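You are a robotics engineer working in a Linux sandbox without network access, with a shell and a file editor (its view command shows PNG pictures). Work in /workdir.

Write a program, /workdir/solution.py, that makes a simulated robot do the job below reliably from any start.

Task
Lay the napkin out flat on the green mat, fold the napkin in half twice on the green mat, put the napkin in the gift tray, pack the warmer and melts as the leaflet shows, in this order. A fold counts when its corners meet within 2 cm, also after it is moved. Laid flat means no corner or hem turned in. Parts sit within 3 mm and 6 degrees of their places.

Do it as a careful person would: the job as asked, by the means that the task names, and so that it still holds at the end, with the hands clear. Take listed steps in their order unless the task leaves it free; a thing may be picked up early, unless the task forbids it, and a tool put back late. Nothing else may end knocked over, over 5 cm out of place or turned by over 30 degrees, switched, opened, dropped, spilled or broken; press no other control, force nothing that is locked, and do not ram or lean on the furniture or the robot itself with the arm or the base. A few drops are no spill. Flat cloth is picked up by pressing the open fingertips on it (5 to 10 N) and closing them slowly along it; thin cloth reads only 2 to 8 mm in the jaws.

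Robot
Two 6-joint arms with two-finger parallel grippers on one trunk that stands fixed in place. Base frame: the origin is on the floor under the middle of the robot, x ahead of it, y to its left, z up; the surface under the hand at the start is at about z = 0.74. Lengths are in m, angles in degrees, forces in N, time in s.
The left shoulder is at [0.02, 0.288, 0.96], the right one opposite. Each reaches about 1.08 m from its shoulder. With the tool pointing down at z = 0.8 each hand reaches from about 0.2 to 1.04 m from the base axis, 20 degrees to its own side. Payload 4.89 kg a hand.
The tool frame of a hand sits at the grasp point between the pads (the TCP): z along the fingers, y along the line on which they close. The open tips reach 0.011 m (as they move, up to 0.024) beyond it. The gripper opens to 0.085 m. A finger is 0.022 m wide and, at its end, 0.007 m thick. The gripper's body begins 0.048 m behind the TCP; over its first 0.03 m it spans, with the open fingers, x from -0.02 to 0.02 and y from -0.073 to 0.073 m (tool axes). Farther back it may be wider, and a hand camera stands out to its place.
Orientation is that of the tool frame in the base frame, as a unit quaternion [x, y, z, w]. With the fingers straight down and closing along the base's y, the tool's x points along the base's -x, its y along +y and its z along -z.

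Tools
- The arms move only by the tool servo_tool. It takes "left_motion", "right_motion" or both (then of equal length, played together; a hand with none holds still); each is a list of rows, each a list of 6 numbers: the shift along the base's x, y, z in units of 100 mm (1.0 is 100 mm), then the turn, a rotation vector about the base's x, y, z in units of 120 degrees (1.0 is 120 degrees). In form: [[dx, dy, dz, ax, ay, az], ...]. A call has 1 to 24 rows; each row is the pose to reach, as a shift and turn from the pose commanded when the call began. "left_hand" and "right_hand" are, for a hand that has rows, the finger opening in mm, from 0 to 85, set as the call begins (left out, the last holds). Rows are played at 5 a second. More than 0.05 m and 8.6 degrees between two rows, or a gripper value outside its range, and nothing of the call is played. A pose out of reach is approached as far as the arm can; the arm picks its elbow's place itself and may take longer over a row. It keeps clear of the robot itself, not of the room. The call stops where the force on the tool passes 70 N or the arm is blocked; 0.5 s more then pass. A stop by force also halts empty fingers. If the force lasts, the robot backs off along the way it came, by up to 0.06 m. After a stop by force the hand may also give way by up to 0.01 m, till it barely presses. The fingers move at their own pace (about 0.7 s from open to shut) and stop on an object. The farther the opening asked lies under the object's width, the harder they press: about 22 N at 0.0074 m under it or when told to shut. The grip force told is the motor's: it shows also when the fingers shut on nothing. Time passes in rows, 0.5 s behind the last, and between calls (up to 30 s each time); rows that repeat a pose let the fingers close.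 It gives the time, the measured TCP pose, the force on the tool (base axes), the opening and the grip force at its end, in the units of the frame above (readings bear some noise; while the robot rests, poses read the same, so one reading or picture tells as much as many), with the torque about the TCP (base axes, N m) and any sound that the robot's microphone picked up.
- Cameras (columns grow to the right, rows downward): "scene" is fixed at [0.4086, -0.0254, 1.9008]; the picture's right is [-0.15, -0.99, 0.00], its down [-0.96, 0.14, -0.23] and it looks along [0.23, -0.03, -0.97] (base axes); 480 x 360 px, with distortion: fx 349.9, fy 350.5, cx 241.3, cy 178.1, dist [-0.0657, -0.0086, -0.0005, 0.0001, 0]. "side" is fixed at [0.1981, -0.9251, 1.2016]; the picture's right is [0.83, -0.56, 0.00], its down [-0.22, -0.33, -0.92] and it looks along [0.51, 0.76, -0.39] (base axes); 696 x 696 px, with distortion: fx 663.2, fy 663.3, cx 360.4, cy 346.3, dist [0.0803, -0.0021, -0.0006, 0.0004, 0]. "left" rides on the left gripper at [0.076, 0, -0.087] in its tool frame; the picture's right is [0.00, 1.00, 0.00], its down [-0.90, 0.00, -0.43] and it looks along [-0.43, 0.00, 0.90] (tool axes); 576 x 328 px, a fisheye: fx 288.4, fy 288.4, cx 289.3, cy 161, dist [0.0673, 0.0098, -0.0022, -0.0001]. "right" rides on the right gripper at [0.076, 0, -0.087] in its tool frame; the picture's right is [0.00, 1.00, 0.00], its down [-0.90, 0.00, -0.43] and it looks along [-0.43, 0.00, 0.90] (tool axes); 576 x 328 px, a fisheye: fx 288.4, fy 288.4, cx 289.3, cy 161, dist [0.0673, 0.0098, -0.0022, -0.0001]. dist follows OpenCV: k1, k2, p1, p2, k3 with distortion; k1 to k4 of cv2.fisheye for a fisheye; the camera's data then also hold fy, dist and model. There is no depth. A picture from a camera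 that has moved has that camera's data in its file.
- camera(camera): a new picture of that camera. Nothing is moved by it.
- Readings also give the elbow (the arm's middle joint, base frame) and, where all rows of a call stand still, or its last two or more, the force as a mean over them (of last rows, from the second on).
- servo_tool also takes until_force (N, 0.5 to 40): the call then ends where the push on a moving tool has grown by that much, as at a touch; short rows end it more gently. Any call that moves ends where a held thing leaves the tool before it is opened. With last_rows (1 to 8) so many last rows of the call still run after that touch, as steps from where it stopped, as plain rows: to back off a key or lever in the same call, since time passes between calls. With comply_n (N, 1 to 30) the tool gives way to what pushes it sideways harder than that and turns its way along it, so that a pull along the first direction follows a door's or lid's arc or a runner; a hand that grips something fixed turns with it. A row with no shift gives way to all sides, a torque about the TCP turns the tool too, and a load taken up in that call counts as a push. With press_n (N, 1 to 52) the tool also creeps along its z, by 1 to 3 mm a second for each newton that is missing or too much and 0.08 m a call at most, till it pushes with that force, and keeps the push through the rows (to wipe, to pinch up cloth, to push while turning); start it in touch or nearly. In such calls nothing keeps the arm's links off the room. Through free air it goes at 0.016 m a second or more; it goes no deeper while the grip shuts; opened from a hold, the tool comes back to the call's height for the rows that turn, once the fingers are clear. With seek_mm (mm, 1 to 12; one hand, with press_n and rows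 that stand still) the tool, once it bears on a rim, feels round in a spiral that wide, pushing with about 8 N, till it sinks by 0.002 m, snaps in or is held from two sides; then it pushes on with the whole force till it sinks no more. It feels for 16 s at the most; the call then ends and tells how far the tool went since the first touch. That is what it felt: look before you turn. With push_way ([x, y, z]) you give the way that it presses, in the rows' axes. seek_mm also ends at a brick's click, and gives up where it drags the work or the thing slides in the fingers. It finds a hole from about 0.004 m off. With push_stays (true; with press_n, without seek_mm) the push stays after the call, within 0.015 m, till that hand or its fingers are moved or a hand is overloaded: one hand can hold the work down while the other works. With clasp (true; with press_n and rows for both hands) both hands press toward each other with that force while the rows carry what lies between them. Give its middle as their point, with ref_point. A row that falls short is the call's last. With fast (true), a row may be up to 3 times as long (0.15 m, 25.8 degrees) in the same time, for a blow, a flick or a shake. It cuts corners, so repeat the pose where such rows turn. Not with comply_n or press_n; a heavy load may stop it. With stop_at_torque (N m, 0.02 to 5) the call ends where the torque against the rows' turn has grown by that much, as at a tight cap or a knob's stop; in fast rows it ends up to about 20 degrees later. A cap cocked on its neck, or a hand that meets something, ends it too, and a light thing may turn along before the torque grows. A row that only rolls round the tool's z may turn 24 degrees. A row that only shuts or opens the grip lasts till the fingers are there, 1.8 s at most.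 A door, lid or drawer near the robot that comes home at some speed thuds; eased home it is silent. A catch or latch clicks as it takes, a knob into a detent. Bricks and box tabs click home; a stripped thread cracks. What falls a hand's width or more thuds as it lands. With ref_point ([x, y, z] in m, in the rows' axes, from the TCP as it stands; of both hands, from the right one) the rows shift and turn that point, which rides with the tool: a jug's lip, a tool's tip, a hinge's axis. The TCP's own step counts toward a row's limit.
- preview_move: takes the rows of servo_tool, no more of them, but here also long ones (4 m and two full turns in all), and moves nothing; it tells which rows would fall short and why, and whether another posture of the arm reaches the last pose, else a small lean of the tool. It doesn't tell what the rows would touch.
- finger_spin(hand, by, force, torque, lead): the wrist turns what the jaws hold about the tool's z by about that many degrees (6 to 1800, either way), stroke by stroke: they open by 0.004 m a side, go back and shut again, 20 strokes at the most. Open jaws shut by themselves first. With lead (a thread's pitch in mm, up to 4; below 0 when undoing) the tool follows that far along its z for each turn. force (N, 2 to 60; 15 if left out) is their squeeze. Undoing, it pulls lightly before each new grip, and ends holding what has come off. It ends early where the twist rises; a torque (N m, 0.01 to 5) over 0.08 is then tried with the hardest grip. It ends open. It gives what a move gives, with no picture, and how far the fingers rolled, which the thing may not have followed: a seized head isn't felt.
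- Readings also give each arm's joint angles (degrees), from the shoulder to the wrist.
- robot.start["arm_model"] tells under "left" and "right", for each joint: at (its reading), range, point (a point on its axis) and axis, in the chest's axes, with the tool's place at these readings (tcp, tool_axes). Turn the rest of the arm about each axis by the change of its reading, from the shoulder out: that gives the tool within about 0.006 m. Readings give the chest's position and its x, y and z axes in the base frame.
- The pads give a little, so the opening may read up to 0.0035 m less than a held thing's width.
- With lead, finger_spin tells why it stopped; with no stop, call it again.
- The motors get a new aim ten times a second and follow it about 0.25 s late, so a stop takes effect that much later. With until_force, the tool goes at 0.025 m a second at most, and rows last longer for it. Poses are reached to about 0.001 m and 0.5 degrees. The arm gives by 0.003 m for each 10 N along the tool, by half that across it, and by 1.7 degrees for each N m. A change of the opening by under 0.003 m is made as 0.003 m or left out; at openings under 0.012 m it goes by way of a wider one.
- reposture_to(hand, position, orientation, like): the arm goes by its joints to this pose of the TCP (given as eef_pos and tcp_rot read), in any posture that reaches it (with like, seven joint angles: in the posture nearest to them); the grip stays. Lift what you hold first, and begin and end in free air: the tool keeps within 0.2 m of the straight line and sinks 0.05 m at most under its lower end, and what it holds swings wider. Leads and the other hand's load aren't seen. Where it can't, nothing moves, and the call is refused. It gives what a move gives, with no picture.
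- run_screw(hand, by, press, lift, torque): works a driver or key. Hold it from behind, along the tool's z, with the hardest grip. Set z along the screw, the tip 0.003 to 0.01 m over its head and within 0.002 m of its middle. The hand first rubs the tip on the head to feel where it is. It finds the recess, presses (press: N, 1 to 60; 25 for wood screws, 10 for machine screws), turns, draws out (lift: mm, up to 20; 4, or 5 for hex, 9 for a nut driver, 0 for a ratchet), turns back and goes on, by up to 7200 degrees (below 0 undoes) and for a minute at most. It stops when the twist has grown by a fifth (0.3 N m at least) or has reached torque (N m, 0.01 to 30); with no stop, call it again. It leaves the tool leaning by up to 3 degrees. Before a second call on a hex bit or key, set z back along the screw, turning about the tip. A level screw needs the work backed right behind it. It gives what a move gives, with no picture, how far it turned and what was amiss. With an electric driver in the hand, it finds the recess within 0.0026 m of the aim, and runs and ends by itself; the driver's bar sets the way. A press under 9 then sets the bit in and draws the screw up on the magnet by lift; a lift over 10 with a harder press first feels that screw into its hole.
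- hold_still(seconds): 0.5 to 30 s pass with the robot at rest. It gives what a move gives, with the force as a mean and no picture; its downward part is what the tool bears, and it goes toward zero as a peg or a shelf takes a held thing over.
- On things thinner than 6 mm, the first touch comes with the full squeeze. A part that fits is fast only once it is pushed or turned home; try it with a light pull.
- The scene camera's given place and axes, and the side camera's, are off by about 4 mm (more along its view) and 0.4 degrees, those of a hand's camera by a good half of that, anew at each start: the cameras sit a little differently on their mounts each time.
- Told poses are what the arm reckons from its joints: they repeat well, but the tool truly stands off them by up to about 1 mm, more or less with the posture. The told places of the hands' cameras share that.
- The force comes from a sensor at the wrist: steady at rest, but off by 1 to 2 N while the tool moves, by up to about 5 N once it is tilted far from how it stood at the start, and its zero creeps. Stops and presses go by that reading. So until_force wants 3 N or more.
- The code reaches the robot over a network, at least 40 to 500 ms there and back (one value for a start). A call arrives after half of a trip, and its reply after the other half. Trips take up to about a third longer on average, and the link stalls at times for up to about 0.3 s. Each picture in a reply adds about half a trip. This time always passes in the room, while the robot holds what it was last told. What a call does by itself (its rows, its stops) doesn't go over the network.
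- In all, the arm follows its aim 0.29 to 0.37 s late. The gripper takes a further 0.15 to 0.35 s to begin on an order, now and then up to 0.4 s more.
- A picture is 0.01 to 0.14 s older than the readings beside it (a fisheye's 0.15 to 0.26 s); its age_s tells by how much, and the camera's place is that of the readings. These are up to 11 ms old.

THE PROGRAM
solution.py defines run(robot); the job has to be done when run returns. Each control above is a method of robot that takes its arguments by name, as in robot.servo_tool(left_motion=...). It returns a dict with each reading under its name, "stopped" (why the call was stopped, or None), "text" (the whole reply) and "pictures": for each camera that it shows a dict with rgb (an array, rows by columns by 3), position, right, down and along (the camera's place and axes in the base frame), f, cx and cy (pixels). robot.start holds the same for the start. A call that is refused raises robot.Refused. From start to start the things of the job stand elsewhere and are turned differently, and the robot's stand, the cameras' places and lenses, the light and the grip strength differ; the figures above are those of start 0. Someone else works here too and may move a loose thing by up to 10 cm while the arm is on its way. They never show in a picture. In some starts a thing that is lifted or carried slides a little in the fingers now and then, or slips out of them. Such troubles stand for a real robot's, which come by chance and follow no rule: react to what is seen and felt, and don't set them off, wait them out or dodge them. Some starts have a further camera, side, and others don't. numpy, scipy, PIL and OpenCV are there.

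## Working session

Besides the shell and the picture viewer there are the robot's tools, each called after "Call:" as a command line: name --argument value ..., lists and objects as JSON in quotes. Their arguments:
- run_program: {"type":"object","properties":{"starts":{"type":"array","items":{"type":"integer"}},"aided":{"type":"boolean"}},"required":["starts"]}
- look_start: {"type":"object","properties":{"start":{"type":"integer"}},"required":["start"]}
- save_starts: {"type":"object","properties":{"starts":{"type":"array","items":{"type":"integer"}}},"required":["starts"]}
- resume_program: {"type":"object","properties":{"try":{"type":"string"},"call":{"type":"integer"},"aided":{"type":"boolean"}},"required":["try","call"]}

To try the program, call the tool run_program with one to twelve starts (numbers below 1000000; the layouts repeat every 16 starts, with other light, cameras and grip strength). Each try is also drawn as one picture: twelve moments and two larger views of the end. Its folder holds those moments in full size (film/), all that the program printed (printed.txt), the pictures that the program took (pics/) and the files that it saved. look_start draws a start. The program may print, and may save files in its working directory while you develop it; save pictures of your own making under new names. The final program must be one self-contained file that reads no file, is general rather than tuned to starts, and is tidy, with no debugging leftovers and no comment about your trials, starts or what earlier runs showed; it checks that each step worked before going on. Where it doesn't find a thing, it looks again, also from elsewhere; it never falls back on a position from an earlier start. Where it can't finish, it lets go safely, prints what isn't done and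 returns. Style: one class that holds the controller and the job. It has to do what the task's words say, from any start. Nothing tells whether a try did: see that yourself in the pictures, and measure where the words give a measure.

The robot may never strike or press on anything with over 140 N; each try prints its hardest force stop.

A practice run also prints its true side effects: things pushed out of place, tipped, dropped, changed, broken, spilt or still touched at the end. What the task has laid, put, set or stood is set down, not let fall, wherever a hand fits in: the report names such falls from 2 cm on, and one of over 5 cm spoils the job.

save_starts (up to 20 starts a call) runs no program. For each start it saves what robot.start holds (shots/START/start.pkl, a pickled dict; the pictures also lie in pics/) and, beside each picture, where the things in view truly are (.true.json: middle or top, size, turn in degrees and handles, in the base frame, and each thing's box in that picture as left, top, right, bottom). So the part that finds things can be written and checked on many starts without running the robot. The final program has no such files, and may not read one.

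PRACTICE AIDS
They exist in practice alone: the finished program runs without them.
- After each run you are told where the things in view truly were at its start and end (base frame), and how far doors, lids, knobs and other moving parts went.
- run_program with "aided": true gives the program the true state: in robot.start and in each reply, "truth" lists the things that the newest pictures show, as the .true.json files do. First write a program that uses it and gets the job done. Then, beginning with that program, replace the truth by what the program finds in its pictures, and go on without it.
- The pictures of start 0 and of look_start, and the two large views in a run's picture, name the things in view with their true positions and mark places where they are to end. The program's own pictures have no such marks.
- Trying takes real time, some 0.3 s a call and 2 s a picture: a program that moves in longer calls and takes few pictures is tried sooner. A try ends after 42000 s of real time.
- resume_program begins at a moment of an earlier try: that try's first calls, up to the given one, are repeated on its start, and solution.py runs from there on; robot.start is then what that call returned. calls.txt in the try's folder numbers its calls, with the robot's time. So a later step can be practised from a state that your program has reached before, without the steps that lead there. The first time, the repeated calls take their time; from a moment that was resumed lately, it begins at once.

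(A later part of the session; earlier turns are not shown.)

```bash
cd /workdir && sed -n 1,290p src/d_cloth.py
```

```text
    # ------------------------------------------------------------------ handling the napkin

    def on_mat(self, x, y):
        return self.mat + (x, y)

    def park(self, hand):
        return self.aim(hand, self.on_mat(-0.12, 0.27) if hand == "left" else self.on_mat(-0.17, -0.44), 1.0)

    def survey(self):
        """A picture of the whole mat from the left hand, the right one out of the way."""
        self.go({"left": [self.raised("left", 0.86), self.aim("left", self.on_mat(-0.11, 0.02), 1.17)],
                 "right": [self.raised("right", 0.86), self.park("right")]}, grip=dict.fromkeys(HANDS, 85))
        return self.look("left")

    def right_view(self):
        """Look at the near half of the mat with the right hand, while the left one holds the napkin."""
        self.go({"right": [self.raised("right", 0.86), self.aim("right", self.on_mat(-0.19, -0.12), 1.02, 30)]},
                grip={"right": 85})
        return self.see_cloth(self.look("right"))

    def fingers(self, hand, xy, up, yaw, lean=(0.0, 0.0), opening=0.0):
        """The pose with the fingertips over xy and their lowest corner `up` above the mat."""
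        pose = self.aim(hand, xy, TABLE + up, yaw, lean, finger_reach(opening))
        return pose + np.abs(self.attitude(pose).as_matrix()[2, :2]) @ (0.011, opening / 2 + 0.007) * UP

    def pinch_pose(self, hand, xy, up, yaw):
        """Fingertips level over xy; to reach, the hand leans along its heading and turns outward."""
        out = heading(xy - ARM_AXIS[hand])
        for share in np.linspace(0.0, 1.0, 10):
            way = yaw + share * wrap(out - yaw, 180)
            for slant in np.arange(0, 14 + 20 * share, 2) * np.sign(unit(way) @ unit(out)):
                pose = self.placed(xy, TABLE + up + 0.011 * abs(np.sin(np.radians(slant))), way, slant * unit(way), TIP)
                if self.reaches(hand, pose + 0.07 * UP):
                    return pose
        return pose

    def awkward(self, hand, xy, inward):
        """From 0 up: how badly a hand gets at a place, for its reach and for the leaflet."""
        pose = self.pinch_pose(hand, xy, 0.0, inward)
        by_leaflet = xy[0] > self.mat[0] + 0.17 and xy[1] < self.mat[1] - 0.1
        return abs(wrap(pose[3] - inward, 180)) / 30 + norm(pose[4:]) / 40 + 2 * by_leaflet

    def hover(self, spots, turn=0.0, opening=38):
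        """Open the jaws over spots of the napkin. spots: hand -> (xy, way in which the cloth will leave).

        turn is how far the hands will have to turn afterwards.
        """
        poses = {}
        for hand, (xy, inward) in spots.items():
            facing = self.facing(hand, xy)
            options = [facing + wrap(inward + flip - facing) for flip in (0, 180)]
            yaw = min(options, key=lambda yaw: max(abs(yaw - facing), abs(yaw + turn - facing), 160))
            poses[hand] = [self.raised(hand, 0.85), self.pinch_pose(hand, xy, 0.075, yaw)]
        return not self.go(poses, grip=dict.fromkeys(spots, opening))

    def nip(self, spots, force=6, slack=0.0):
        """From hovering, press the open fingertips on the spots and shut them. Returns the hands that got nothing.

        Two hands first slide toward each other by slack, so that they do not pull on each other's pleat.
        """
        yaws = {hand: self.pose(hand)[3] + wrap(inward - self.pose(hand)[3], 180) for hand, (_, inward) in spots.items()}
        self.go({hand: self.pinch_pose(hand, xy, 0.005, yaws[hand]) for hand, (xy, _) in spots.items()}, speed=0.15)
        self.bear_down(spots, force)
        if slack and len(spots) == 2:
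            self.go({hand: self.pose(hand) + np.pad(slack * unit(heading(self.grip_middle() - xy)), (0, 4))
                     for hand, (xy, _) in spots.items()}, 0.03, press_n=force)
        self.stay(spots, grip=0, press_n=force)
        for hand, (_, inward) in spots.items():
            self.twist[hand] = inward - self.pose(hand)[3]
        return self.empty(spots)

    def pinch(self, targets, inset, turn=0.0, corner=True, press=6):
        """Pinch the napkin up at points of its outline. targets: hand -> (point, way into the napkin)."""
        for deeper, opening, force in ((0.0, 38, press), (0.008, 47, 9)):
            spots = {hand: (point + inset * unit(inward), inward) for hand, (point, inward) in targets.items()}
            if not self.hover(spots, turn, opening):
                return False
            for hand, (point, inward) in targets.items():
                cloth = self.see_cloth(self.look(hand))
                near = np.zeros((0, 2)) if cloth is None else cloth["outline"][norm(cloth["outline"] - point) < 0.028]
                if len(near) < 8:
                    return False
                point = near[np.argmin(near @ unit(inward) if corner else norm(near - point))]
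                spots[hand] = (point + (inset + deeper) * unit(inward), inward)
            targets = {hand: targets[hand] for hand in self.nip(spots, force, 0.006)}
            if not targets:
                return True
            self.let_go(targets)
        return False

    def bear_down(self, hands, force):
        for _ in range(4):
            self.stay(hands, 3, press_n=force)
            if all(self.now[hand + "_ft_force"][2] > 0.7 * force for hand in hands):
                break

    def holds(self, hand, thinnest=0.0003):
        return thinnest < self.width(hand) < 0.018 and self.now[hand + "_grasp_force"] > 1.2

    def empty(self, hands):
        """The hands that have shut on next to nothing, once their fingers have come to rest."""
        if any(self.now[hand + "_grasp_force"] < 5 for hand in hands):
            self.stay(hands)
        return [hand for hand in hands if not self.holds(hand, 0.0011)]

    def holding(self, hand, xy, up, inward):
        """A pose with the fingertips `up` over xy and the held cloth leaving them along inward."""
        now = self.pose(hand)[3]
        aside = 200 * max(xy[1] - 0.24, 0.0) * (hand == "right")
        return self.aim(hand, xy, TABLE + up, now + wrap(inward - self.twist[hand] - now), (0.0, aside), TIP)

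    def abreast(self, middle, up, way, span, splay=45):
        """Poses for both hands on one edge of the napkin, which lies square to way."""
        side = 1 if -135 < wrap(way) <= 45 else -1
        return {hand: self.holding(hand, middle + sign * span / 2 * unit(way + 90), up, way - sign * splay)
                for hand, sign in (("left", side), ("right", -side))}

    def between_hands(self, x, y, span):
        """A middle for both hands, moved to the right where the left one would come too near its own arm."""
        middle = self.on_mat(x, y)
        ahead = middle[0] - ARM_AXIS["left"][0]
        if ahead < ARM_ROOM:
            middle[1] = min(middle[1], ARM_AXIS["left"][1] - span / 2 - np.sqrt(ARM_ROOM ** 2 - ahead ** 2))
        return middle

    def carry(self, stations, speed=0.22):
        """Take the napkin through stations; tells whether the hands still hold it."""
        stopped = self.go({hand: [station[hand] for station in stations] for hand in stations[0]}, speed=speed)
        return not stopped and all(self.holds(hand) for hand in stations[0])

    def grip_point(self, hand):
        pose = self.pose(hand)
        return pose[:3] + self.attitude(pose).apply([0.0, 0.0, TIP])

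    def grip_middle(self):
        return (self.grip_point("left")[:2] + self.grip_point("right")[:2]) / 2

    def span(self):
        return norm(self.grip_point("left")[:2] - self.grip_point("right")[:2])

    def tension(self):
        across = unit(heading(self.grip_point("left") - self.grip_point("right")))
        return (np.array(self.now["right_ft_force"]) - self.now["left_ft_force"])[:2] @ across / 2

    def tauten(self, station, span, most, step):
        """Move the hands apart until the cloth between them pulls. station: span -> poses. Returns the span then."""
        while self.tension() < 0.8 and span < most:
            span = min(span + step, most)
            if not self.carry([station(span)]):
                return None
        return span

    def let_go(self, hands):
        self.stay(hands, grip=36)
        self.go({hand: self.raised(hand, 0.85) for hand in hands})

    def smooth_corners(self):
        """Open the jaws on the held corners and stroke those outward."""
        self.bear_down(HANDS, 3)
        self.stay(HANDS, grip=30, press_n=3)
        poses = {hand: self.pose(hand) for hand in HANDS}
        self.go({hand: pose - np.pad(0.02 * unit(pose[3] + self.twist[hand]), (0, 4)) for hand, pose in poses.items()},
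                0.03, press_n=3)
        self.go({hand: self.raised(hand, 0.85) for hand in HANDS})

    def abandon(self):
        """Lay whatever is still held down on the mat."""
        lifted = [hand for hand in HANDS if self.holds(hand) and self.pose(hand)[2] > TABLE + 0.08]
        others = [hand for hand in HANDS if hand not in lifted]
        if others:
            self.let_go(others)
        if lifted:
            poses = {hand: self.pose(hand) for hand in lifted}
            middle = np.mean([pose[:2] for pose in poses.values()], 0) + (0.03, 0.1) * np.array(lifted == ["right"])
            if others:
                self.go({others[0]: [self.raised(others[0], 0.9), self.park(others[0])]})
            self.go({hand: [self.raised(hand, TABLE + 0.4)]
                     + [self.aim(hand, pose[:2] - middle + self.on_mat(x, 0.02), TABLE + up, pose[3])
                        for x, up in ((-0.18, 0.4), (0.08, 0.04))] for hand, pose in poses.items()})
            self.let_go(lifted)

    # ------------------------------------------------------------------ spreading the napkin

    def trail(self, cloth, tip, peel):
        """Hang the napkin by a tip in front of the table and draw it back over the edge.

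        Its lowest corner is wiped out straight and ends nearest to the robot.
        To peel layers apart, the pinch is firm and well inside the tip, where it takes the top one alone.
        """
        inward, fill = self.inward_at(cloth, tip)
        facing = self.facing("left", self.mat)
        yaw = facing + wrap(inward - facing)
        turn = min((wrap(-160 - inward) + more for more in (-360, 0, 360)),
                   key=lambda turn: min(max(abs(yaw + flip - facing), abs(yaw + flip + turn - facing), 160)
                                        for flip in (-180, 0, 180)) + abs(turn) / 1000)
        self.note("tip", cloth, [tip])
        inset = 0.062 if peel else INSET if fill > 0.2 else 0.034
        if not self.pinch({"left": (tip, inward)}, inset, turn, press=9 if peel else 6):
            return False
        yaw = self.pose("left")[3]

        def at(xy, up, share=1.0):
            return {"left": self.aim("left", xy, TABLE + up, yaw + share * turn, ahead=TIP)}

        brink = self.on_mat(-0.35, -0.1)
        return (self.carry([at(tip + 0.04 * unit(inward), 0.15, 0.0), at(self.on_mat(-0.1, -0.04), 0.47, 0.0)])
                and self.carry([at(brink, 0.47), at(brink, 0.21)])
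                and self.carry([at(self.on_mat(-0.15, -0.08), 0.2), at(self.on_mat(0.11, 0.04), 0.09),
                                at(self.on_mat(0.23, 0.12), 0.015)]))

    def open_up(self, cloth, folded=False):
        """From any heap, or from a poor fold, to a napkin that lies roughly square."""
        def bluntness(point):
            inward, fill = self.inward_at(cloth, point)
            return fill + 0.1 * self.awkward("left", point, inward) + 0.3 * sum(norm(point - old) < 0.04 for old in self.tips_tried)

        tip = self.corners(cloth)[3]["tip"] if folded else min(cloth["outline"][::4], key=bluntness)
        self.tips_tried.append(tip)
        self.hems_tried = []
        length = 0.0
        for attempt in range(7):
            peel = length < 0.37 and (folded or attempt > 1)
            if not self.trail(cloth, tip, peel):
                return False
            cloth, grip = self.right_view(), self.grip_point("left")[:2]
            if cloth is None:
                return False
            tip = cloth["outline"][np.argmax(norm(cloth["outline"] - grip))]
            length = norm(tip - grip)
            self.note(f"trail L={length:.3f}{'p' * int(peel)}", cloth, [tip])
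            if length > 0.4 and not peel:
                break
            self.let_go(["left"])
            self.go({"right": self.park("right")})
        else:
            return False

        ring = cloth["outline"][np.abs(norm(cloth["outline"] - tip) - 0.095) < 0.002]
        hem = ring[np.argmin(ring @ unit(heading(grip - tip) + 90))]
        if not self.pinch({"right": (hem, self.inward_at(cloth, hem, 0.03)[0])}, 0.015, corner=False):
            return False
        span = self.span() - 0.005

        def at(x, up):
            return self.abreast(self.between_hands(x, span / 2 - 0.14, span), up, 0, span, splay=80)

        if not (self.carry([{hand: self.raised(hand, 0.9) for hand in HANDS}, at(-0.1, 0.31)])
                and self.carry([at(-0.34, 0.31), at(-0.34, 0.19)])
                and self.carry([at(-0.285, 0.19), at(-0.17, 0.18), at(0.07, 0.04), at(0.11, 0.012)])):
            return False
        line = heading(self.grip_point("left") - self.grip_point("right"))
        self.let_go(["right"])
        cloth, grip = self.right_view(), self.grip_point("left")[:2]
        if cloth is None:
            return False
        tip = cloth["outline"][np.argmax(cloth["outline"] @ unit(line + 90))]
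        self.note(f"corner d={norm(tip - grip):.3f}", cloth, [tip])
        return (0.22 < norm(tip - grip) < 0.35 and self.pinch({"right": (tip, self.inward_at(cloth, tip)[0])}, INSET)
                and self.lay(0, min(self.span(), 0.275)))

    def lay(self, way, span):
        """With two neighbouring corners held, hang the napkin and lay it out along x."""
        high = self.on_mat(-0.03, 0.0)
        if not self.carry([{hand: self.raised(hand, 0.86) for hand in HANDS}, self.abreast(high, 0.34, way, span)]):
            return False
        span = self.tauten(lambda wide: self.abreast(high, 0.34, way, wide), span, NAPKIN + 0.001 - 1.41 * INSET, 0.005)
        if span is None:
            return False
        self.note(f"hang span {span:.3f}", side=True)

        def at(x, up):
            return self.abreast(self.between_hands(x, 0.0 if way else 0.02, span), up, way, span)

        if way:
            laid = (self.carry([at(-0.34, 0.34), at(-0.34, 0.24)])
                    and self.carry([at(-0.285, 0.235), at(-0.15, 0.22), at(0.075, 0.05), at(0.115, 0.008)]))
        else:
            laid = (self.carry([at(0.17, 0.315)])
                    and self.carry([at(0.15, 0.29), at(0.06, 0.245), at(-0.15, 0.04), at(-0.172, 0.006)]))
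        if laid:
            self.smooth_corners()
        return laid

    @staticmethod
    def hem_targets(corners, first):
        """Which hand takes which end of the hem that runs from the corner `first` to the next one."""
        one, other = corners[first]["tip"], corners[(first + 1) % 4]["tip"]
        way = heading(other - one) + 90
        ends = [(one, way - 45), (other, way + 45)]
        return dict(zip(HANDS, ends[::-1] if first in (1, 2) else ends))
```

```bash
cd /workdir && sed -n 290,540p src/d_cloth.py; cat src/z_dev.py src/run34.py
```

```text
        return dict(zip(HANDS, ends[::-1] if first in (1, 2) else ends))

    def spread(self, cloth):
        """One step toward a flat napkin: lay it again by its best hem, or open it up from a tip."""
        corners, (sides, _) = self.corners(cloth), self.measure(cloth)

        def doubt(first):
            targets = self.hem_targets(corners, first).items()
            return (min(corners[first]["flaw"], 2) + min(corners[(first + 1) % 4]["flaw"], 2)
                    + abs(sides[first] - NAPKIN) / 0.03 + (3.0, 0.0, 1.0, 1.5)[first] + 0.7 * self.hems_tried.count(first)
                    + sum(self.awkward(hand, point + 0.03 * unit(inward), inward) for hand, (point, inward) in targets))

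        first = min(range(4), key=doubt)
        if cloth["area"] > 0.062 and sides[first] > 0.24 and len(self.hems_tried) < (4 if cloth["area"] > 0.1 else 3):
            self.hems_tried.append(first)
            self.w("hem", first, [round(doubt(k), 1) for k in range(4)])
            return (self.pinch(self.hem_targets(corners, first), INSET, 90 * (first % 2))
                    and self.lay(180 * (first in (1, 2)), min(self.span(), 0.28)))
        return self.open_up(cloth)

    # ------------------------------------------------------------------ folding and stowing the napkin

    def drape(self, cloth):
        """The first fold: pinch both ends of the middle line, let the halves hang together and draw them down."""
        corners = self.corners(cloth)
        hems = {"left": corners[2:], "right": corners[:2]}

        def spots():
            far, near = (np.mean([corner["tip"] for corner in hems[hand]], 0) for hand in HANDS)
            line = heading(near - far)
            return {"left": (far + 0.02 * unit(line), line), "right": (near - 0.02 * unit(line), line + 180)}

        if not self.hover(spots()):
            return False
        for hand in HANDS:
            seen = self.see_cloth(self.look(hand))
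            hems[hand] = [seen and self.corner_near(seen, corner["tip"], corner["inward"], 0.025) for corner in hems[hand]]
            if not all(hems[hand]):
                return False
        if max(norm(old["tip"] - new["tip"]) for old, new in zip(corners, hems["right"] + hems["left"])) > 0.012:
            self.note("raised corner")
            return self.spread(self.see_cloth(self.survey()) or cloth)
        self.note("tips " + str([np.round((k["tip"] - self.mat) * 1000).astype(int).tolist() for h in HANDS for k in hems[h]]))
        if self.nip(spots()):
            return False
        start, span = self.grip_middle(), self.span() + 0.004
        goal = self.on_mat(-0.025, np.interp(self.mat[1], [0.15, 0.25], [-0.1, -0.13]))

        def at(origin, left, up, wide=None):
            return self.abreast(origin + (0.0, left), up, -90, wide or span, splay=90)

        if not self.carry([at(start, 0.0, 0.06, self.span()), at(start, 0.0, 0.19), at(goal, 0.215, 0.19)], 0.15):
            return False
        span = self.tauten(lambda wide: at(goal, 0.215, 0.19, wide), span, span + 0.016, 0.004)
        self.note(f"hang {span}", side=True)
        if span is None or not self.carry([at(goal, 0.205, 0.16), at(goal, 0.135, 0.135), at(goal, 0.09, 0.1),
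                                           at(goal, 0.0, 0.011)], 0.14):
            return False
        self.stay(HANDS, grip=24)
        self.carry([at(goal, -0.04, 0.009), at(goal, -0.045, 0.09)], 0.12)
        return True

    def side_by_side(self, middle, up, line, span, tilt=0.0, opening=0.0, apart=(0.0, 0.0)):
        """Poses for both hands on a line from left to right, their jaws closing across it and tilted ahead.

        The wrists lean apart by two angles. To keep a tilt, a hand that would fall short leans along the line.
        """
        poses = {}
        for hand, side, yaw, least in zip(HANDS, (-1, 1), (line, line + 180), apart):
            for pitch in least + np.arange(0, 22 if tilt else 1, 2):
                lean = tilt * unit(line + 90) + pitch * unit(yaw)
                poses[hand] = self.fingers(hand, middle + side * span / 2 * unit(line), up, yaw, lean, opening)
                if np.allclose(poses[hand][4:], lean):
                    break
        return poses

    def ends_seen(self, ends, inward):
        """The left and the right end of an edge again, each from the hand that is over it. None if not there."""
        across, found = unit(heading(ends[1] - ends[0])), []
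        for hand, end, side in zip(HANDS, ends, (1, -1)):
            cloth, ways = self.see_cloth(self.look(hand)), np.array([side * across, unit(inward)])
            if not (cloth and self.corner_near(cloth, end, heading(ways.sum(0)), 0.028)):
                self.note("ends None " + hand, cloth, [end])
                return None
            found.append(self.square_corner(cloth, end, ways))
        self.note("ends " + str(np.round((np.array([*ends, *found]) - self.mat) * 1000, 1).tolist()))
        return np.array(found)

    def with_inner_fingers_still(self, opening, **options):
        """Change the opening of both hands so that the fingers on the napkin's side keep their place."""
        inward = unit(heading(self.grip_point("right") - self.grip_point("left")) + 90)
        for hand in HANDS:
            options[hand + "_motion"] = [[*(5 * (self.width(hand) - max(opening, 0.004)) * inward).tolist(), 0.0, 0.0, 0.0, 0.0]]
            options[hand + "_hand"] = 1000 * opening
        self.call("servo_tool", **options)

    def sweep(self, cloth, openings, tilt, inset, span):
        """Pin the napkin with one finger of each hand and sweep all layers of its near edge up against that finger.

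        The left hand stands `inset` from the edge's left end. Returns where the two ends lay, or None.
        """
        ends = np.array([corner["tip"] for corner in self.corners(cloth)[:2]])

        def at(up):
            line = heading(ends[1] - ends[0])
            middle = ends[0] + (inset + span / 2) * unit(line) + (openings[0] / 2 - 0.008) * unit(line + 90)
            return self.side_by_side(middle, up, line, span, tilt, openings[0])

        if self.go({hand: [self.raised(hand, 0.86), pose] for hand, pose in at(0.05).items()},
                   grip=dict.fromkeys(HANDS, 1000 * openings[0])):
            return None
        ends = self.ends_seen(ends, heading(ends[1] - ends[0]) + 90)
        if ends is None or self.go(at(0.003), 0.15):
            return None
        self.bear_down(HANDS, 5)
        for opening in [*openings[1:], 0.0]:
            self.with_inner_fingers_still(opening, press_n=5)
        self.stay(HANDS, 3)
        empty = self.empty(HANDS)
        self.note(f"swept {self.width('left')} {self.width('right')}", shot=True)
        return None if empty else ends

    def turn_over(self, cloth):
        """The second fold: carry the near end over to the far one and brush its hems out.

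        They are laid a little beyond the far hems, since the top layers draw back on the way to the tray.
        """
        far = np.array([corner["tip"] for corner in self.corners(cloth)[:1:-1]])
        near = self.sweep(cloth, [0.044], 3, 0.031, 0.121)
        if near is None:
            return False
        start, span, line = self.grip_middle(), self.span(), heading(near[1] - near[0])
        from_left = (start - near[0]) @ unit(line)

        def lifted(ahead, up):
            return self.side_by_side(start + ahead * unit(line + 90), up, line, span)

        def landed(ahead, up, opening=0.0, wider=0.0):
            way = heading(far[1] - far[0])
            middle = far[0] + (from_left - wider / 2) * unit(way) + (ahead - HEM_HELD) * unit(way + 90)
            return self.side_by_side(middle, up, way, span + wider, 0.0, opening)

        if not self.carry([lifted(0.01, 0.025), lifted(0.04, 0.06), lifted(0.09, 0.095)], 0.16):
            return False
        below = self.see_cloth(self.look("left"))
        self.note("lifted", below)
        if below is not None and (((below["outline"] - near[0]) @ unit(line + 90)) < 0.045).sum() > 40:
            self.carry([lifted(0.04, 0.06), lifted(0.01, 0.025), lifted(0.0, 0.008)], 0.16)
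            return False
        for stations in ([(-0.11, 0.098), (-0.06, 0.063)], [(-0.031, 0.034)]):
            if not self.carry([landed(*station) for station in stations], 0.12):
                return False
            again = self.ends_seen(far, heading(far[1] - far[0]) - 90)
            far = far if again is None else again
        if not self.carry([landed(0.0, 0.013)], 0.06):
            return False
        self.note("down", shot=True)
        self.go(landed(0.0, 0.013, 0.044), grip=dict.fromkeys(HANDS, 44))
        self.note("opened", shot=True)
        for behind, first, last in ((0.006, 0.0, 0.01), (0.016, 0.017, 0.019)):
            if first:
                self.go(landed(behind, 0.032, 0.044, first), 0.15)
            stroke = [landed(behind, 0.007, 0.044, first), landed(0.055, 0.005, 0.044, last)]
            self.go({hand: [station[hand] for station in stroke] for hand in HANDS}, 0.06)
            self.bear_down(HANDS, 3)
            self.go(landed(0.055, 0.032, 0.044, last), 0.12)
            self.note("brushed", shot=True)
        return True

    def stow(self, cloth):
        """Take the folded napkin by its last fold, swing it toward the tray and draw it over the rim into the bay."""
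        ends = self.sweep(cloth, np.linspace(FOLD_HELD + 0.008, 0.016, 4), 2.3, 0.016, 0.142)
        if ends is None:
            return False
        start, span, line = self.grip_middle(), self.span(), heading(ends[1] - ends[0])
        square = np.degrees(self.tray[5])

        def held(middle, up, way, share=1.0):
            return self.side_by_side(middle, up, way, span - 0.006 * share, apart=(13 * share, 5.5 * share))

        def swung(turn):
            way = (self.on_tray(BAY + 0.004, 0.22) - start) * (unit(turn)[1], 1 - unit(turn)[0])
            return held(start + way, 0.01, line + (square - line) * turn / 90, np.clip(turn / 60 - 0.25, 0, 1))

        def over_bay(left, up):
            return held(self.on_tray(BAY + 0.004, left), up, square)

        if not self.carry([swung(turn) for turn in range(0, 91, 15)], 0.1):
            return False
        self.note(f"swung {self.width('left')} {self.width('right')}", side=True)
        trailing = self.see_cloth(self.look("left"))
        tail = np.percentile((trailing["outline"] - self.grip_middle()) @ unit(square + 90), 92) if trailing else 0.115
        end = np.clip(0.08 - tail, -0.047, -0.028)
        self.note(f"tail {tail:.3f} end {end:.3f}", trailing)
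        if not self.carry([over_bay(0.145, 0.054), over_bay(0.06, 0.054)], 0.1):
            return False
        self.note("over", side=True)
        if not self.carry([over_bay(end + 0.02, 0.036), over_bay(end, 0.024)], 0.08):
            return False
        self.note("landed", side=True, shot=True)
        for opening in (0.028, min(0.092 + end, FOLD_HELD - 0.008)):
            self.with_inner_fingers_still(opening, press_n=3)
        self.note("unpleated", shot=True)
        self.go({hand: self.pose(hand) + 0.09 * UP for hand in HANDS}, 0.12)
        return True

    def stagger_on_mat(self, cloth):
        corners = self.corners(cloth)
        pic = self.view(corners[3]["tip"] - (0.01, 0.06), 0.94, -90, "left")
        return self.stagger(pic, np.mean([corner["tip"] for corner in corners], 0), TABLE + 0.003, corners[3]["inward"])

    def stagger_in_tray(self):
        """The stagger of the stowed napkin, seen from over its open end; endless if it is not within the bay."""
        bay, turn = self.on_tray(BAY, 0.0), np.degrees(self.tray[5])
        self.go({"left": self.park("left"), "right": self.raised("right", 0.95)}, grip={"right": 85})
        self.stagger(self.view(self.on_tray(BAY - 0.07, 0.08), 0.9, -70), bay, BAY_FLOOR + 0.002, turn - 45)  #D
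        self.stagger(self.view(self.on_tray(BAY - 0.06, 0.0), 0.88, -90), bay, BAY_FLOOR + 0.002, turn - 45)  #D
        pic = self.view(self.on_tray(BAY - 0.04, 0.0), 0.95, -90)
        xy = grid(bay, 0.17, 0.17, CELL)
        cloth = xy[largest(self.napkin_mask(pic, xy, BAY_FLOOR + 0.006))]
        farthest = np.abs((cloth - bay) @ np.column_stack([unit(turn), unit(turn + 90)])).max(initial=0.0)
        self.note(f"stowed {farthest:.3f}")
        return self.stagger(pic, bay, BAY_FLOOR + 0.002, turn - 45) if farthest < 0.122 else np.inf

    def fetch(self):
        """Find the napkin where it is off the mat and bring it back, by its top layer if it is folded."""
        self.go({"left": [self.raised("left", 0.9), self.park("left")]})
        for pic in self.overviews():
            xy = grid(self.on_mat(-0.02, -0.35), 0.22, 0.35, CELL)
            depth = ndimage.distance_transform_edt(self.napkin_mask(pic, xy, TABLE + 0.025)) * CELL
            if depth.max() > 0.025:
                break
        else:
            return False
        inside = xy[depth > min(0.044, 0.8 * depth.max())]
        spot = inside[np.argmin(inside @ unit(-45))]
        self.move(self.raised("right", 0.95), self.pinch_pose("right", spot, 0.07, -45), opening=0.038)
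        self.move(self.pinch_pose("right", spot, 0.0, -45), speed=0.025, until_force=4)
        self.bear_down(["right"], 9)
        self.stay(["right"], grip=0, press_n=9)
        self.note("fetched", shot=True)
        if not self.empty(["right"]):
            self.move(self.raised("right", 0.9))
        self.abandon()
        return True


import time, json, os
class Dev(GiftPacker):
    CAP=5400; STEPS=[]; BACK=0.037; IRON=True
    STROKE=[(0.016,0.01,0.0),(0.024,0.022,0.004),(0.035,0.02,0.01),(0.042,0.013,0.014),(0.046,0.006,0.016)]
    def __init__(self, robot):
        super().__init__(robot); self.t0=time.time(); self.k=0; self.truth=robot.start.get('truth'); self.logf=open('log.txt','w'); self.released=None; self.npic=0
    def w(self,*a): print(f"[{time.time()-self.t0:.0f}s c{self.now['clock']}]",*a,file=self.logf,flush=True)
    def call(self,name,**a):
        if time.time()-self.t0>self.CAP: raise TimeoutError
        r=super().call(name,**a); n=self.now
        self.w('  ',name,{k:(len(v) if k.endswith('motion') else v) for k,v in a.items()},'STOP '+str(r) if r else '',*[f"|{h[0]} {np.round(self.pose(h),4).tolist()[:3]}{np.round(self.pose(h)[3:]).tolist()} F{n[h+'_ft_force']} w{n[h+'_width']} g{n[h+'_grasp_force']}" for h in HANDS if h+'_motion' in a])
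        known=('clock','left','right','chest')
        for line in n['text'].split('\n'):
            if not line.startswith(known): self.w('      TEXT',line[:300])
        return r
    def look(self,camera):
        r=self.robot.camera(camera=camera); self.truth=r.get('truth') or self.truth; self.npic+=1
        self.w('   look',camera,self.npic); self.pic=self.unmasked(camera,r['pictures'][camera])
        with open('truth.txt','a') as f: print(json.dumps({'cam':camera,'n':self.npic,'pos':list(self.pic['position']),'truth':r.get('truth'),'mat':None if self.mat is None else list(self.mat),**{h:[list(self.pose(h)),self.width(h)] for h in HANDS}}),file=f)
        return self.pic
    def shots(self,hands=HANDS):
        for h in hands: self.look(h)
    def true(self,name):
        for t in self.truth or []:
            if t['name']==name and 'top' not in t: return t
    def describe(self,cloth,folds):
        corners,(sides,stray)=self.corners(cloth),self.measure(cloth)
        self.note(f"SEEN {folds} "+" ".join("%.1f"%c["flaw"] for c in corners)+f" {np.round(sides*1000).astype(int)} {stray:.3f}",cloth,[c["tip"] for c in corners])
    def note(self,text,cloth=None,marks=(),side=False,shot=False):
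        if shot: self.shots()
        if side:
            try: self.look('side')
            except Exception: self.look('scene')
        n=self.true('napkin'); self.k+=1
        self.w(f'N{self.k}',text,'' if cloth is None else f"area {cloth['area']:.4f}",'' if not n else f"TRUE open {n['lies_open']} top {n['top_z']} "+str(np.round((np.array(n['own_corners'])-[*self.mat,TABLE])*1000).astype(int).tolist()))
        if cloth is not None:
            im=cloth['rgb'].astype(np.uint8).copy(); o=cloth['xy'][0,0]
            px=lambda p:(int((p[1]-o[1])/CELL),int((p[0]-o[0])/CELL))
            for p in marks: cv2.circle(im,px(p),7,(0,0,255),2)
            if n:
                for p in n['own_corners']: cv2.circle(im,px(p),3,(0,255,255),-1)
            im=np.ascontiguousarray(im[::-1,::-1][50:,40:]); cv2.putText(im,text[:30],(3,50),0,0.7,(255,255,255),2)
            cv2.imwrite(f'n{self.k:02d}.png',im[...,::-1])
TN={'tealight':'beeswax tealight','warmer':'melt warmer','dish':'warmer dish',**{k+' melt':k+' wax melt' for k in ('red','pink','orange','purple','green')}}
def _report(self,name,what,state,*more):
    t=self.true(TN[name])
    self.w('P',name,what,None if state is None else f"{np.round(state[:3]*1000,1).tolist()} tilt {tilt_of(state):.0f}",*more,'' if not t else f"TRUE {t['centre']} {t['tilt']}"+('' if state is None else f" err {np.round((state[:3]-t['centre'])*1000,1).tolist()}"))
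Dev.report=_report; Dev.OFF={}
def _go(self,paths,speed=0.24,grip=None,**o):
    r=GiftPacker.go(self,paths,speed,grip,**o)
    for h,p in paths.items():
        d=self.pose(h)-np.atleast_2d(p)[-1]
        if not r and (norm(d[:3])>0.004 or norm(d[3:])>2.5): self.w('SHORT',h,np.round(d,3).tolist())
    return r
Dev.go=_go
def start_no(): return int(os.getcwd().split('start')[-1].split('_')[0].split('/')[0]) if 'start' in os.getcwd() else 0
def run(robot):
    c=Dev(robot); c.fits=[]; c.CAP=6000; c.keep=lambda s: (c.w('GATE tray',round(float(s),2)),True)[1]
    folds_in=c.folds_in
    def lenient(cloth,before):
        c.w('GATE flat %.2f f1 %.2f f2 %.2f'%(c.unflatness(cloth),c.misfold(cloth,1),c.misfold(cloth,2)))
        if before in (1,2) and c.misfold(cloth,2)<1.5:
            s=c.stagger_on_mat(cloth); c.w('GATE mat',round(float(s),2)); return 2 if s<1.7 else None
        return folds_in(cloth,before)
    c.folds_in=lenient
    try: c.work()
    except TimeoutError: print('cap')
```

```bash
cd /workdir && cat ds.py; echo ------; cat dv.py; echo ------; cat gt.py; echo -----; cat ga.py; echo ----; cat hm.py; echo ----; cat crop.py; ls runs/053* | head -40
```

```text
# dataset of survey / tray pictures with true corners
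import re,glob,sys,ast,pickle,numpy as np,pk,rc,solution as S
out=[]
for d in sorted(sum([glob.glob(f'runs/{r}_*') for r in sys.argv[1:]],[])):
    c=rc.ctl(d); L=pk.looks(d); last={}; order=None; prev=None
    for l in open(d+'/log.txt'):
        m=re.search(r'look (\w+) (\d+)',l)
        if m: last[m.group(1)]=int(m.group(2))
        m=re.match(r'\[\d+s c([\d.]+)\] N(\d+) (.*?) ?(area [\d.]+)? ?TRUE open (\S+) top (\S+) (\[\[.*\]\])',l)
        if not m: continue
        t=m.group(3); C=np.array(ast.literal_eval(m.group(7)),float)
        if t.startswith('SEEN 0'):
            i=np.argsort(C[:,0]); n=i[:2][np.argsort(C[i[:2],1])]; fa=i[2:][np.argsort(C[i[2:],1])]; order=[fa[0],fa[1],n[1],n[0]]
        kind=None
        if t.startswith('SEEN'):
            kind={'SEEN 0':0,'SEEN 1':1,'SEEN 2':2}.get(t[:6])
            if kind is None and prev in (0,1) and float(m.group(5))<0.6: kind=prev+1
            prev={'SEEN 0':0,'SEEN 1':1,'SEEN 2':2}.get(t[:6]); cam='left'
        elif t.startswith('stowed') and 'not' not in t: kind=3; cam='right'
        if kind is None or order is None: continue
        f,tr=L[last[cam]-1]
        out.append(dict(run=d[5:8]+'_'+d[-2:],n=int(m.group(2)),kind=kind,C=C[order],f=f,t=tr,err=dict(c.camera_errors),open=float(m.group(5)),txt=t))
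pickle.dump(out,open('ds.pkl','wb')); print(np.bincount([o['kind'] for o in out]))
------
import pickle,sys,numpy as np,cv2,rc,solution as S
D=pickle.load(open('ds.pkl','rb'))
def load(o):
    c=S.GiftPacker.__new__(S.GiftPacker); c.camera_errors=o['err']; p=rc.pic(c,o['f'],o['t']); return c,p
if __name__=='__main__':
    kind=int(sys.argv[2]); ims=[]
    for o in D:
        if o['kind']!=kind or o['run'][:3] not in sys.argv[3:]: continue
        c,p=load(o); C=o['C']/1000; mid=c.mat+C[0,:2]-(0.075,0.075) if kind==2 else c.mat+(-.113,-.355)
        xy=S.grid(mid,0.12,0.12,0.001); rgb,_=S.top_view(p,xy,S.TABLE+(0.004 if kind==2 else 0.022)); im=np.ascontiguousarray(rgb.astype(np.uint8)[::-1,::-1,::-1])
        for k,q in enumerate(C): 
            u=(120-(c.mat+q[:2]-mid)*1000).astype(int); cv2.circle(im,(int(u[1]),int(u[0])),1,((255,0,0),(255,255,0),(0,255,255),(255,255,255))[k],-1)
        Dm=np.linalg.norm(o['C'][:,None]-o['C'],axis=-1).max()
        cv2.putText(im,f"{o['run']} {Dm:.0f}",(2,236),0,0.45,(255,255,255),1); ims.append(im)
    while len(ims)%6: ims.append(ims[0]*0)
    cv2.imwrite(sys.argv[1],np.vstack([np.hstack(ims[k:k+6]) for k in range(0,len(ims),6)]))
------
import numpy as np,solution as S
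from dv import D,load
S.GiftPacker.note=lambda *a,**k:None
for o in D:
    if o['kind']==1 and o['run'][:3] in('034','037','049','050') and o['open']>0.45:
        c,p=load(o); cl=c.see_cloth(p); C=o['C']; d=max(S.norm(C[0]-C[1]),S.norm(C[2]-C[3]))
        if d<100: print('%s:%.0f/%.2f'%(o['run'],d,c.misfold(cl,1)),end='  ')
print(); print([round(float(load(o)[0].unflatness(load(o)[0].see_cloth(load(o)[1]))),2) for o in D if o['kind']==0 and o['run'][:3] in('037','050')])
-----
import sys,re,glob,ast,numpy as np
from itertools import combinations as cb
def sp(C): return max(np.linalg.norm(a-b) for a,b in cb(C,2)), max(np.linalg.norm((a-b)[:2]) for a,b in cb(C,2))
def f1(C):
    e=lambda i,j: np.linalg.norm(C[i]-C[j]); return min(max(e(0,1),e(2,3)),max(e(0,3),e(1,2)))
for r in sys.argv[1:]:
  for d in sorted(glob.glob(f'runs/{r}_*')):
    prev=None; st=[]; g=''
    for l in open(d+'/log.txt'):
        if 'GATE flat' in l: g=l.split('GATE ')[1].strip()
        if 'GATE mat' in l or 'GATE tray' in l:
            print(d[-3:],f'  c{c:.0f}',l.split('GATE ')[1].strip().ljust(10),'true %2.0f/%2.0f'%sp(C),' '.join(st),''.join('(%d,%d,%d)'%tuple(x) for x in C),g.split()[-1] if 'mat' in l else ''); st=[]
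        m=re.match(r'\[\d+s c([\d.]+)\] N(\d+) (.*?) ?(area [\d.]+)? ?TRUE open (\S+) top (\S+) (\[\[.*\]\])',l)
        if not m: continue
        t=m.group(3); C=np.array(ast.literal_eval(m.group(7))); c=float(m.group(1))
        if t.startswith('stagger'): q=t.split(); st.append(f'[N{m.group(2)} s{q[2]} c{q[4]} l{q[6]}]')
        if t.startswith('tail'): print(d[-3:],'     ',t)
        if t.startswith('SEEN'):
            if prev=='0': print(d[-3:],f'c{c:.0f} F1 {t[5]} gate',g.split()[3],'true %.0f'%f1(C),t[6:].replace('one',''))
            if prev=='1' and t[5]=='N' and float(g.split()[-1])>=1.5: print(d[-3:],f'  c{c:.0f} F2 rejected',g,'true %2.0f/%2.0f'%sp(C))
            prev=t[5]
----
import sys,re,json,cv2,numpy as np,pk,solution as S
# hm.py OUT size 'note:cam:nth,...' runs... : top views (rectified) of the far hem at the picture last taken by cam before each note
out,size=sys.argv[1],int(sys.argv[2]); rows=[]
for d in sys.argv[4:]:
    looks=pk.looks(d); L=open(d+'/log.txt').read().split('\n'); row=[]
    for spec in sys.argv[3].split(','):
        key,cam,*nth=spec.split(':'); nth=int(nth[0]) if nth else 0; last={}; got=[]
        for l in L:
            m=re.search(r'look (\w+) (\d+)',l)
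            if m: last[m.group(1)]=int(m.group(2))
            m=re.match(r'\[\d+s c[\d.]+\] N\d+ (.*)',l)
            if m and m.group(1).startswith(key) and cam in last: got.append(last[cam])
        f,t=looks[got[nth]-1]; p=pk.load(f); im=p['rgb'][...,::-1].copy()
        im=cv2.resize(im,(size,int(size*im.shape[0]/im.shape[1])),interpolation=cv2.INTER_CUBIC)
        cv2.putText(im,d[-2:]+' '+key+' '+cam,(2,14),0,0.5,(0,255,255),1); row.append(im)
    rows.append(np.hstack(row))
cv2.imwrite(out,np.vstack(rows))
----
#!/usr/bin/env python3
# crop.py OUT cols x y z half_m size pic... : crops of pictures round a base-frame point
import sys,cv2,numpy as np,fake,solution as S
out,cols=sys.argv[1],int(sys.argv[2]); P=np.array([float(v) for v in sys.argv[3:6]]); half=float(sys.argv[6]); size=int(sys.argv[7]); ims=[]
for f in sys.argv[8:]:
    p=fake.load(f[:-4]); u=S.project(p,P); h=half*p['f']/np.linalg.norm(P-p['position']); k=size/2/h
    im=cv2.warpAffine(p['rgb'][...,::-1].copy(),np.array([[k,0,size/2-k*u[0]],[0,k,size/2-k*u[1]]]),(size,size),flags=cv2.INTER_CUBIC)
    cv2.putText(im,f.split('/')[-3].replace('_start',':')+' '+f.split('/')[-1][:-4],(2,14),0,0.5,(0,255,255),1); ims.append(im)
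while len(ims)%cols: ims.append(ims[0]*0)
cv2.imwrite(out,np.vstack([np.hstack(ims[k:k+cols]) for k in range(0,len(ims),cols)]))
runs/053_start101:
calls.txt
film
film.png
log.txt
n01.png
n02.png
n03.png
n04.png
pics
printed.txt
solution.py
truth.txt

runs/053_start102:
calls.txt
film
film.png
log.txt
n01.png
n02.png
n03.png
n04.png
n05.png
n06.png
n08.png
n10.png
n103.png
n11.png
n112.png
n113.png
n114.png
n115.png
n12.png
n13.png
n15.png
n17.png
n20.png
n23.png
n31.png
```

```bash
cd /workdir && python3 ga.py 053; cat sw2.py
```

```text
102 c366 F1 1 gate 0.71 true 12  0.2 0.4 0.2 0.4 [162 332 161 332] 0.008
102   c419 mat 0.56   true 10/ 9 [N30 s10 c0 l175] (188,12,5)(189,11,5)(188,16,6)(185,7,3) 0.60
102       tail 0.128 end -0.047
102   c481 tray 0.55  true 19/18 [N39 s43 c19 l178] [N40 s28 c0 l177] [N42 s7 c0 l177] (-180,-282,24)(-189,-294,29)(-184,-278,23)(-178,-280,22) 
102 c680 F1 1 gate 0.41 true 31  0.2 0.2 0.2 0.2 [164 339 166 330] 0.004
102   c732 mat 0.83   true 23/22 [N64 s15 c0 l176] (181,16,1)(160,8,6)(170,14,4)(169,21,5) 0.64
102       tail 0.128 end -0.047
102   c795 tray 2.0   true 32/32 [N73 s37 c0 l183] [N74 s36 c0 l174] [N76 s36 c0 l173] (-183,-280,22)(-175,-308,22)(-189,-279,22)(-191,-284,23) 
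102 c1005 F1 1 gate 0.94 true 34  0.3 0.1 0.6 0.4 [162 342 155 339] 0.009
102   c1054 mat 1.16   true 35/35 [N98 s21 c0 l181] (174,23,6)(142,9,6)(156,21,4)(149,26,4) 0.83
102       tail 0.128 end -0.047
102   c1118 tray 1.17  true 36/36 [N107 s22 c0 l168] [N108 s21 c0 l171] [N110 s21 c0 l169] (-184,-280,26)(-173,-314,24)(-186,-289,22)(-191,-303,21) 
103 c240 F1 1 gate 0.62 true 7  0.3 0.3 0.2 0.4 [167 341 167 338] 0.007
103   c293 mat 0.67   true 20/12 [N21 s12 c0 l173] (154,44,1)(152,51,1)(151,44,17)(142,46,17) 0.73
103       tail 0.120 end -0.040
103   c362 tray 1.74  true 32/30 [N30 s35 c0 l193] [N31 s43 c13 l185] [N33 s31 c25 l179] (-198,-280,19)(-205,-293,23)(-198,-300,36)(-201,-310,31) 
103 c734 F1 1 gate 0.68 true 15  0.5 0.1 0.2 0.3 [166 339 162 330] 0.008
103   c789 mat 0.56   true 17/12 [N62 s10 c0 l172] (138,44,8)(143,43,12)(140,35,13)(133,45,1) 0.41
103       tail 0.135 end -0.047
103   c857 tray 1.68  true 24/20 [N71 s23 c0 l214] [N72 s30 c0 l176] [N74 s30 c0 l173] (-183,-279,30)(-180,-277,31)(-186,-296,35)(-183,-278,20) 
106 c232 F1 1 gate 0.52 true 11  0.1 0.1 0.2 0.3 [168 339 167 329] 0.006
106   c294 mat 0.45   true  9/ 7 [N21 s8 c0 l173] (163,41,5)(161,48,6)(162,44,7)(161,41,12) 0.56
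106       tail 0.130 end -0.047
106   c363 tray 1.22  true 16/16 [N30 s41 c93 l180] [N31 s22 c0 l176] [N33 s22 c0 l175] (-189,-284,22)(-192,-287,23)(-184,-286,24)(-188,-300,25) 
106 c606 F1 1 gate 0.86 true 13  0.6 0.3 0.2 0.3 [159 338 165 330] 0.009
106   c666 mat 0.61   true 18/17 [N57 s11 c0 l177] (167,46,3)(167,49,4)(176,51,1)(181,40,11) 0.91
106       tail 0.122 end -0.042
106   c734 tray 1.83  true 13/13 [N66 s36 c0 l186] [N67 s34 c0 l177] [N69 s33 c0 l181] (-191,-304,21)(-191,-303,22)(-192,-294,19)(-187,-292,24) 
107 c362 F1 N gate 1.47 true 20  0.8 0.9 0.4 0.6 [149 336 157 333] 0.011
107 c783 F1 1 gate 0.81 true 18  0.5 0.3 0.5 0.2 [156 338 159 341] 0.008
107   c832 mat 0.28   true 17/10 [N54 s5 c0 l172] (149,31,16)(149,34,1)(158,36,3)(156,33,4) 0.53
107       tail 0.121 end -0.041
107   c894 tray 1.06  true 23/21 [N63 s26 c0 l172] [N64 s21 c0 l173] [N66 s19 c0 l172] (-195,-300,32)(-195,-282,19)(-197,-279,22)(-191,-281,22) 
107 c1104 F1 1 gate 1.22 true 21  0.8 0.3 0.2 0.2 [152 341 166 344] 0.010
107   c1154 mat 0.31   true 13/13 [N88 s5 c0 l173] (150,45,9)(144,39,1)(151,44,4)(140,38,4) 0.53
107       tail 0.123 end -0.043
107   c1216 tray 1.39  true 17/17 [N97 s23 c0 l177] [N98 s14 c0 l175] [N100 s25 c0 l177] (-194,-295,30)(-189,-284,19)(-192,-285,23)(-185,-300,21) 
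107 c1532 F1 1 gate 1.80 true 53  0.9 0.1 0.3 0.2 [182 340 161 332] 0.020
107   c1580 mat 3.42   true 125/125 [N129 s0 c444 l195] (51,-33,5)(153,34,5)(155,37,1)(126,34,1) 1.34
108 c248 F1 1 gate 0.61 true 6  0.6 0.3 0.2 0.1 [164 342 170 336] 0.004
108   c293 mat 0.41   true 15/ 9 [N23 s6 c0 l175] (154,21,1)(157,21,13)(154,20,14)(148,20,1) 0.49
108       tail 0.128 end -0.047
108   c350 tray 0.66  true 13/ 7 [N32 s5 c0 l186] [N33 s15 c0 l177] [N35 s5 c0 l179] (-191,-284,23)(-191,-288,31)(-192,-291,32)(-192,-287,20) 
108 c943 F1 1 gate 0.88 true 14  0.8 0.2 0.3 0.4 [156 341 167 342] 0.010
108   c990 mat 0.39   true 18/11 [N79 s7 c0 l173] (148,25,16)(153,22,2)(154,33,2)(146,30,16) 0.41
108       tail 0.132 end -0.047
108   c1048 tray 1.22  true 24/23 [N88 s28 c0 l185] [N89 s23 c0 l179] [N91 s22 c0 l178] (-184,-299,36)(-175,-278,29)(-183,-280,25)(-180,-292,38) 
108 c1197 F1 1 gate 0.78 true 24  0.2 0.1 0.3 0.3 [164 339 159 341] 0.009
108   c1242 mat 0.83   true 29/29 [N111 s15 c0 l181] (145,21,1)(138,22,8)(164,10,7)(151,13,16) 0.61
108       tail 0.131 end -0.047
108   c1300 tray 1.62  true 24/17 [N120 s30 c0 l178] [N121 s29 c0 l175] [N123 s29 c0 l174] (-185,-276,19)(-188,-291,25)(-180,-277,31)(-182,-293,35) 
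109 c217 F1 1 gate 0.55 true 13  0.2 0.1 0.3 0.4 [165 342 168 339] 0.006
109   c261 mat 2.17   true 47/41 [N21 s39 c46 l174] (193,8,1)(197,12,4)(197,7,5)(156,13,27) 0.50
110 c220 F1 1 gate 0.41 true 19  0.1 0.1 0.3 0.2 [170 341 165 338] 0.005
110   c268 mat 0.67   true  8/ 7 [N21 s12 c0 l172] (189,7,1)(189,13,5)(191,9,7)(184,9,7) 0.46
110       tail 0.115 end -0.035
110   c326 tray 1.06  true 17/16 [N30 s22 c0 l176] [N31 s19 c0 l177] [N33 s19 c0 l175] (-206,-288,19)(-206,-287,25)(-197,-283,26)(-193,-297,25) 
111 c541 F1 1 gate 0.40 true 26  0.3 0.4 0.3 0.1 [162 338 165 333] 0.004
111   c602 mat 0.33   true 28/27 [N34 s6 c0 l172] (152,49,1)(133,30,0)(150,42,14)(152,47,11) 0.48
111       tail 0.131 end -0.047
111   c673 tray 1.28  true 21/15 [N43 s26 c0 l179] [N44 s23 c0 l175] [N46 s23 c0 l173] (-199,-285,22)(-195,-284,18)(-195,-299,33)(-194,-287,30) 
111 c1128 F1 1 gate 0.86 true 33  0.8 0.2 0.1 0.3 [164 333 162 332] 0.009
111   c1186 mat 1.7    true 30/24 [N80 s31 c0 l170] (197,34,3)(179,18,1)(186,34,23)(200,29,19) 0.80
111       tail 0.143 end -0.047
111   c1257 tray 1.5   true 27/21 [N89 s34 c0 l177] [N90 s27 c0 l173] [N92 s27 c0 l173] (-192,-277,23)(-190,-279,19)(-190,-298,38)(-185,-282,37) 
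import sys,re,json,ast,glob,numpy as np
for d in sorted(glob.glob(sys.argv[1]+'_*')):
    L=open(d+'/log.txt').read().split('\n')
    if not any('stowed' in l for l in L): continue
    T=[json.loads(l) for l in open(d+'/truth.txt')]
    mat=np.array(T[-1]['mat'])
    tr=[t for r in T for t in (r['truth'] or []) if t['name']=='gift tray']
    print('==',d,'mat',mat.round(4), 'tray', [ (np.round((np.array(t.get('centre',t.get('top'))[:2])-mat)*1000).tolist()) for t in (tr[0],tr[-1])] if tr else None)
    i1=[i for i,l in enumerate(L) if 'stowed' in l][0]
    i0=[i for i,l in enumerate(L[:i1]) if 'GATE mat' in l][-1]
    last=''
    for l in L[i0-1:i1+1]:
        m=re.findall(r'\|([lr]) \[([^\]]*)\]\[[^\]]*\] F\[([^\]]*)\] w(\S+)',l)
        if m: last=' '.join(f"{h}{np.round((np.array(eval(p))-[*mat,.763])*1000).astype(int).tolist()} w{w}" for h,p,f,w in m)
        if re.search(r'\] N\d+',l) and 'top ' in l:
            print(l.split('] ',1)[1].split('TRUE')[0][:14].ljust(14), l.split('top ')[1][5:], last)
```

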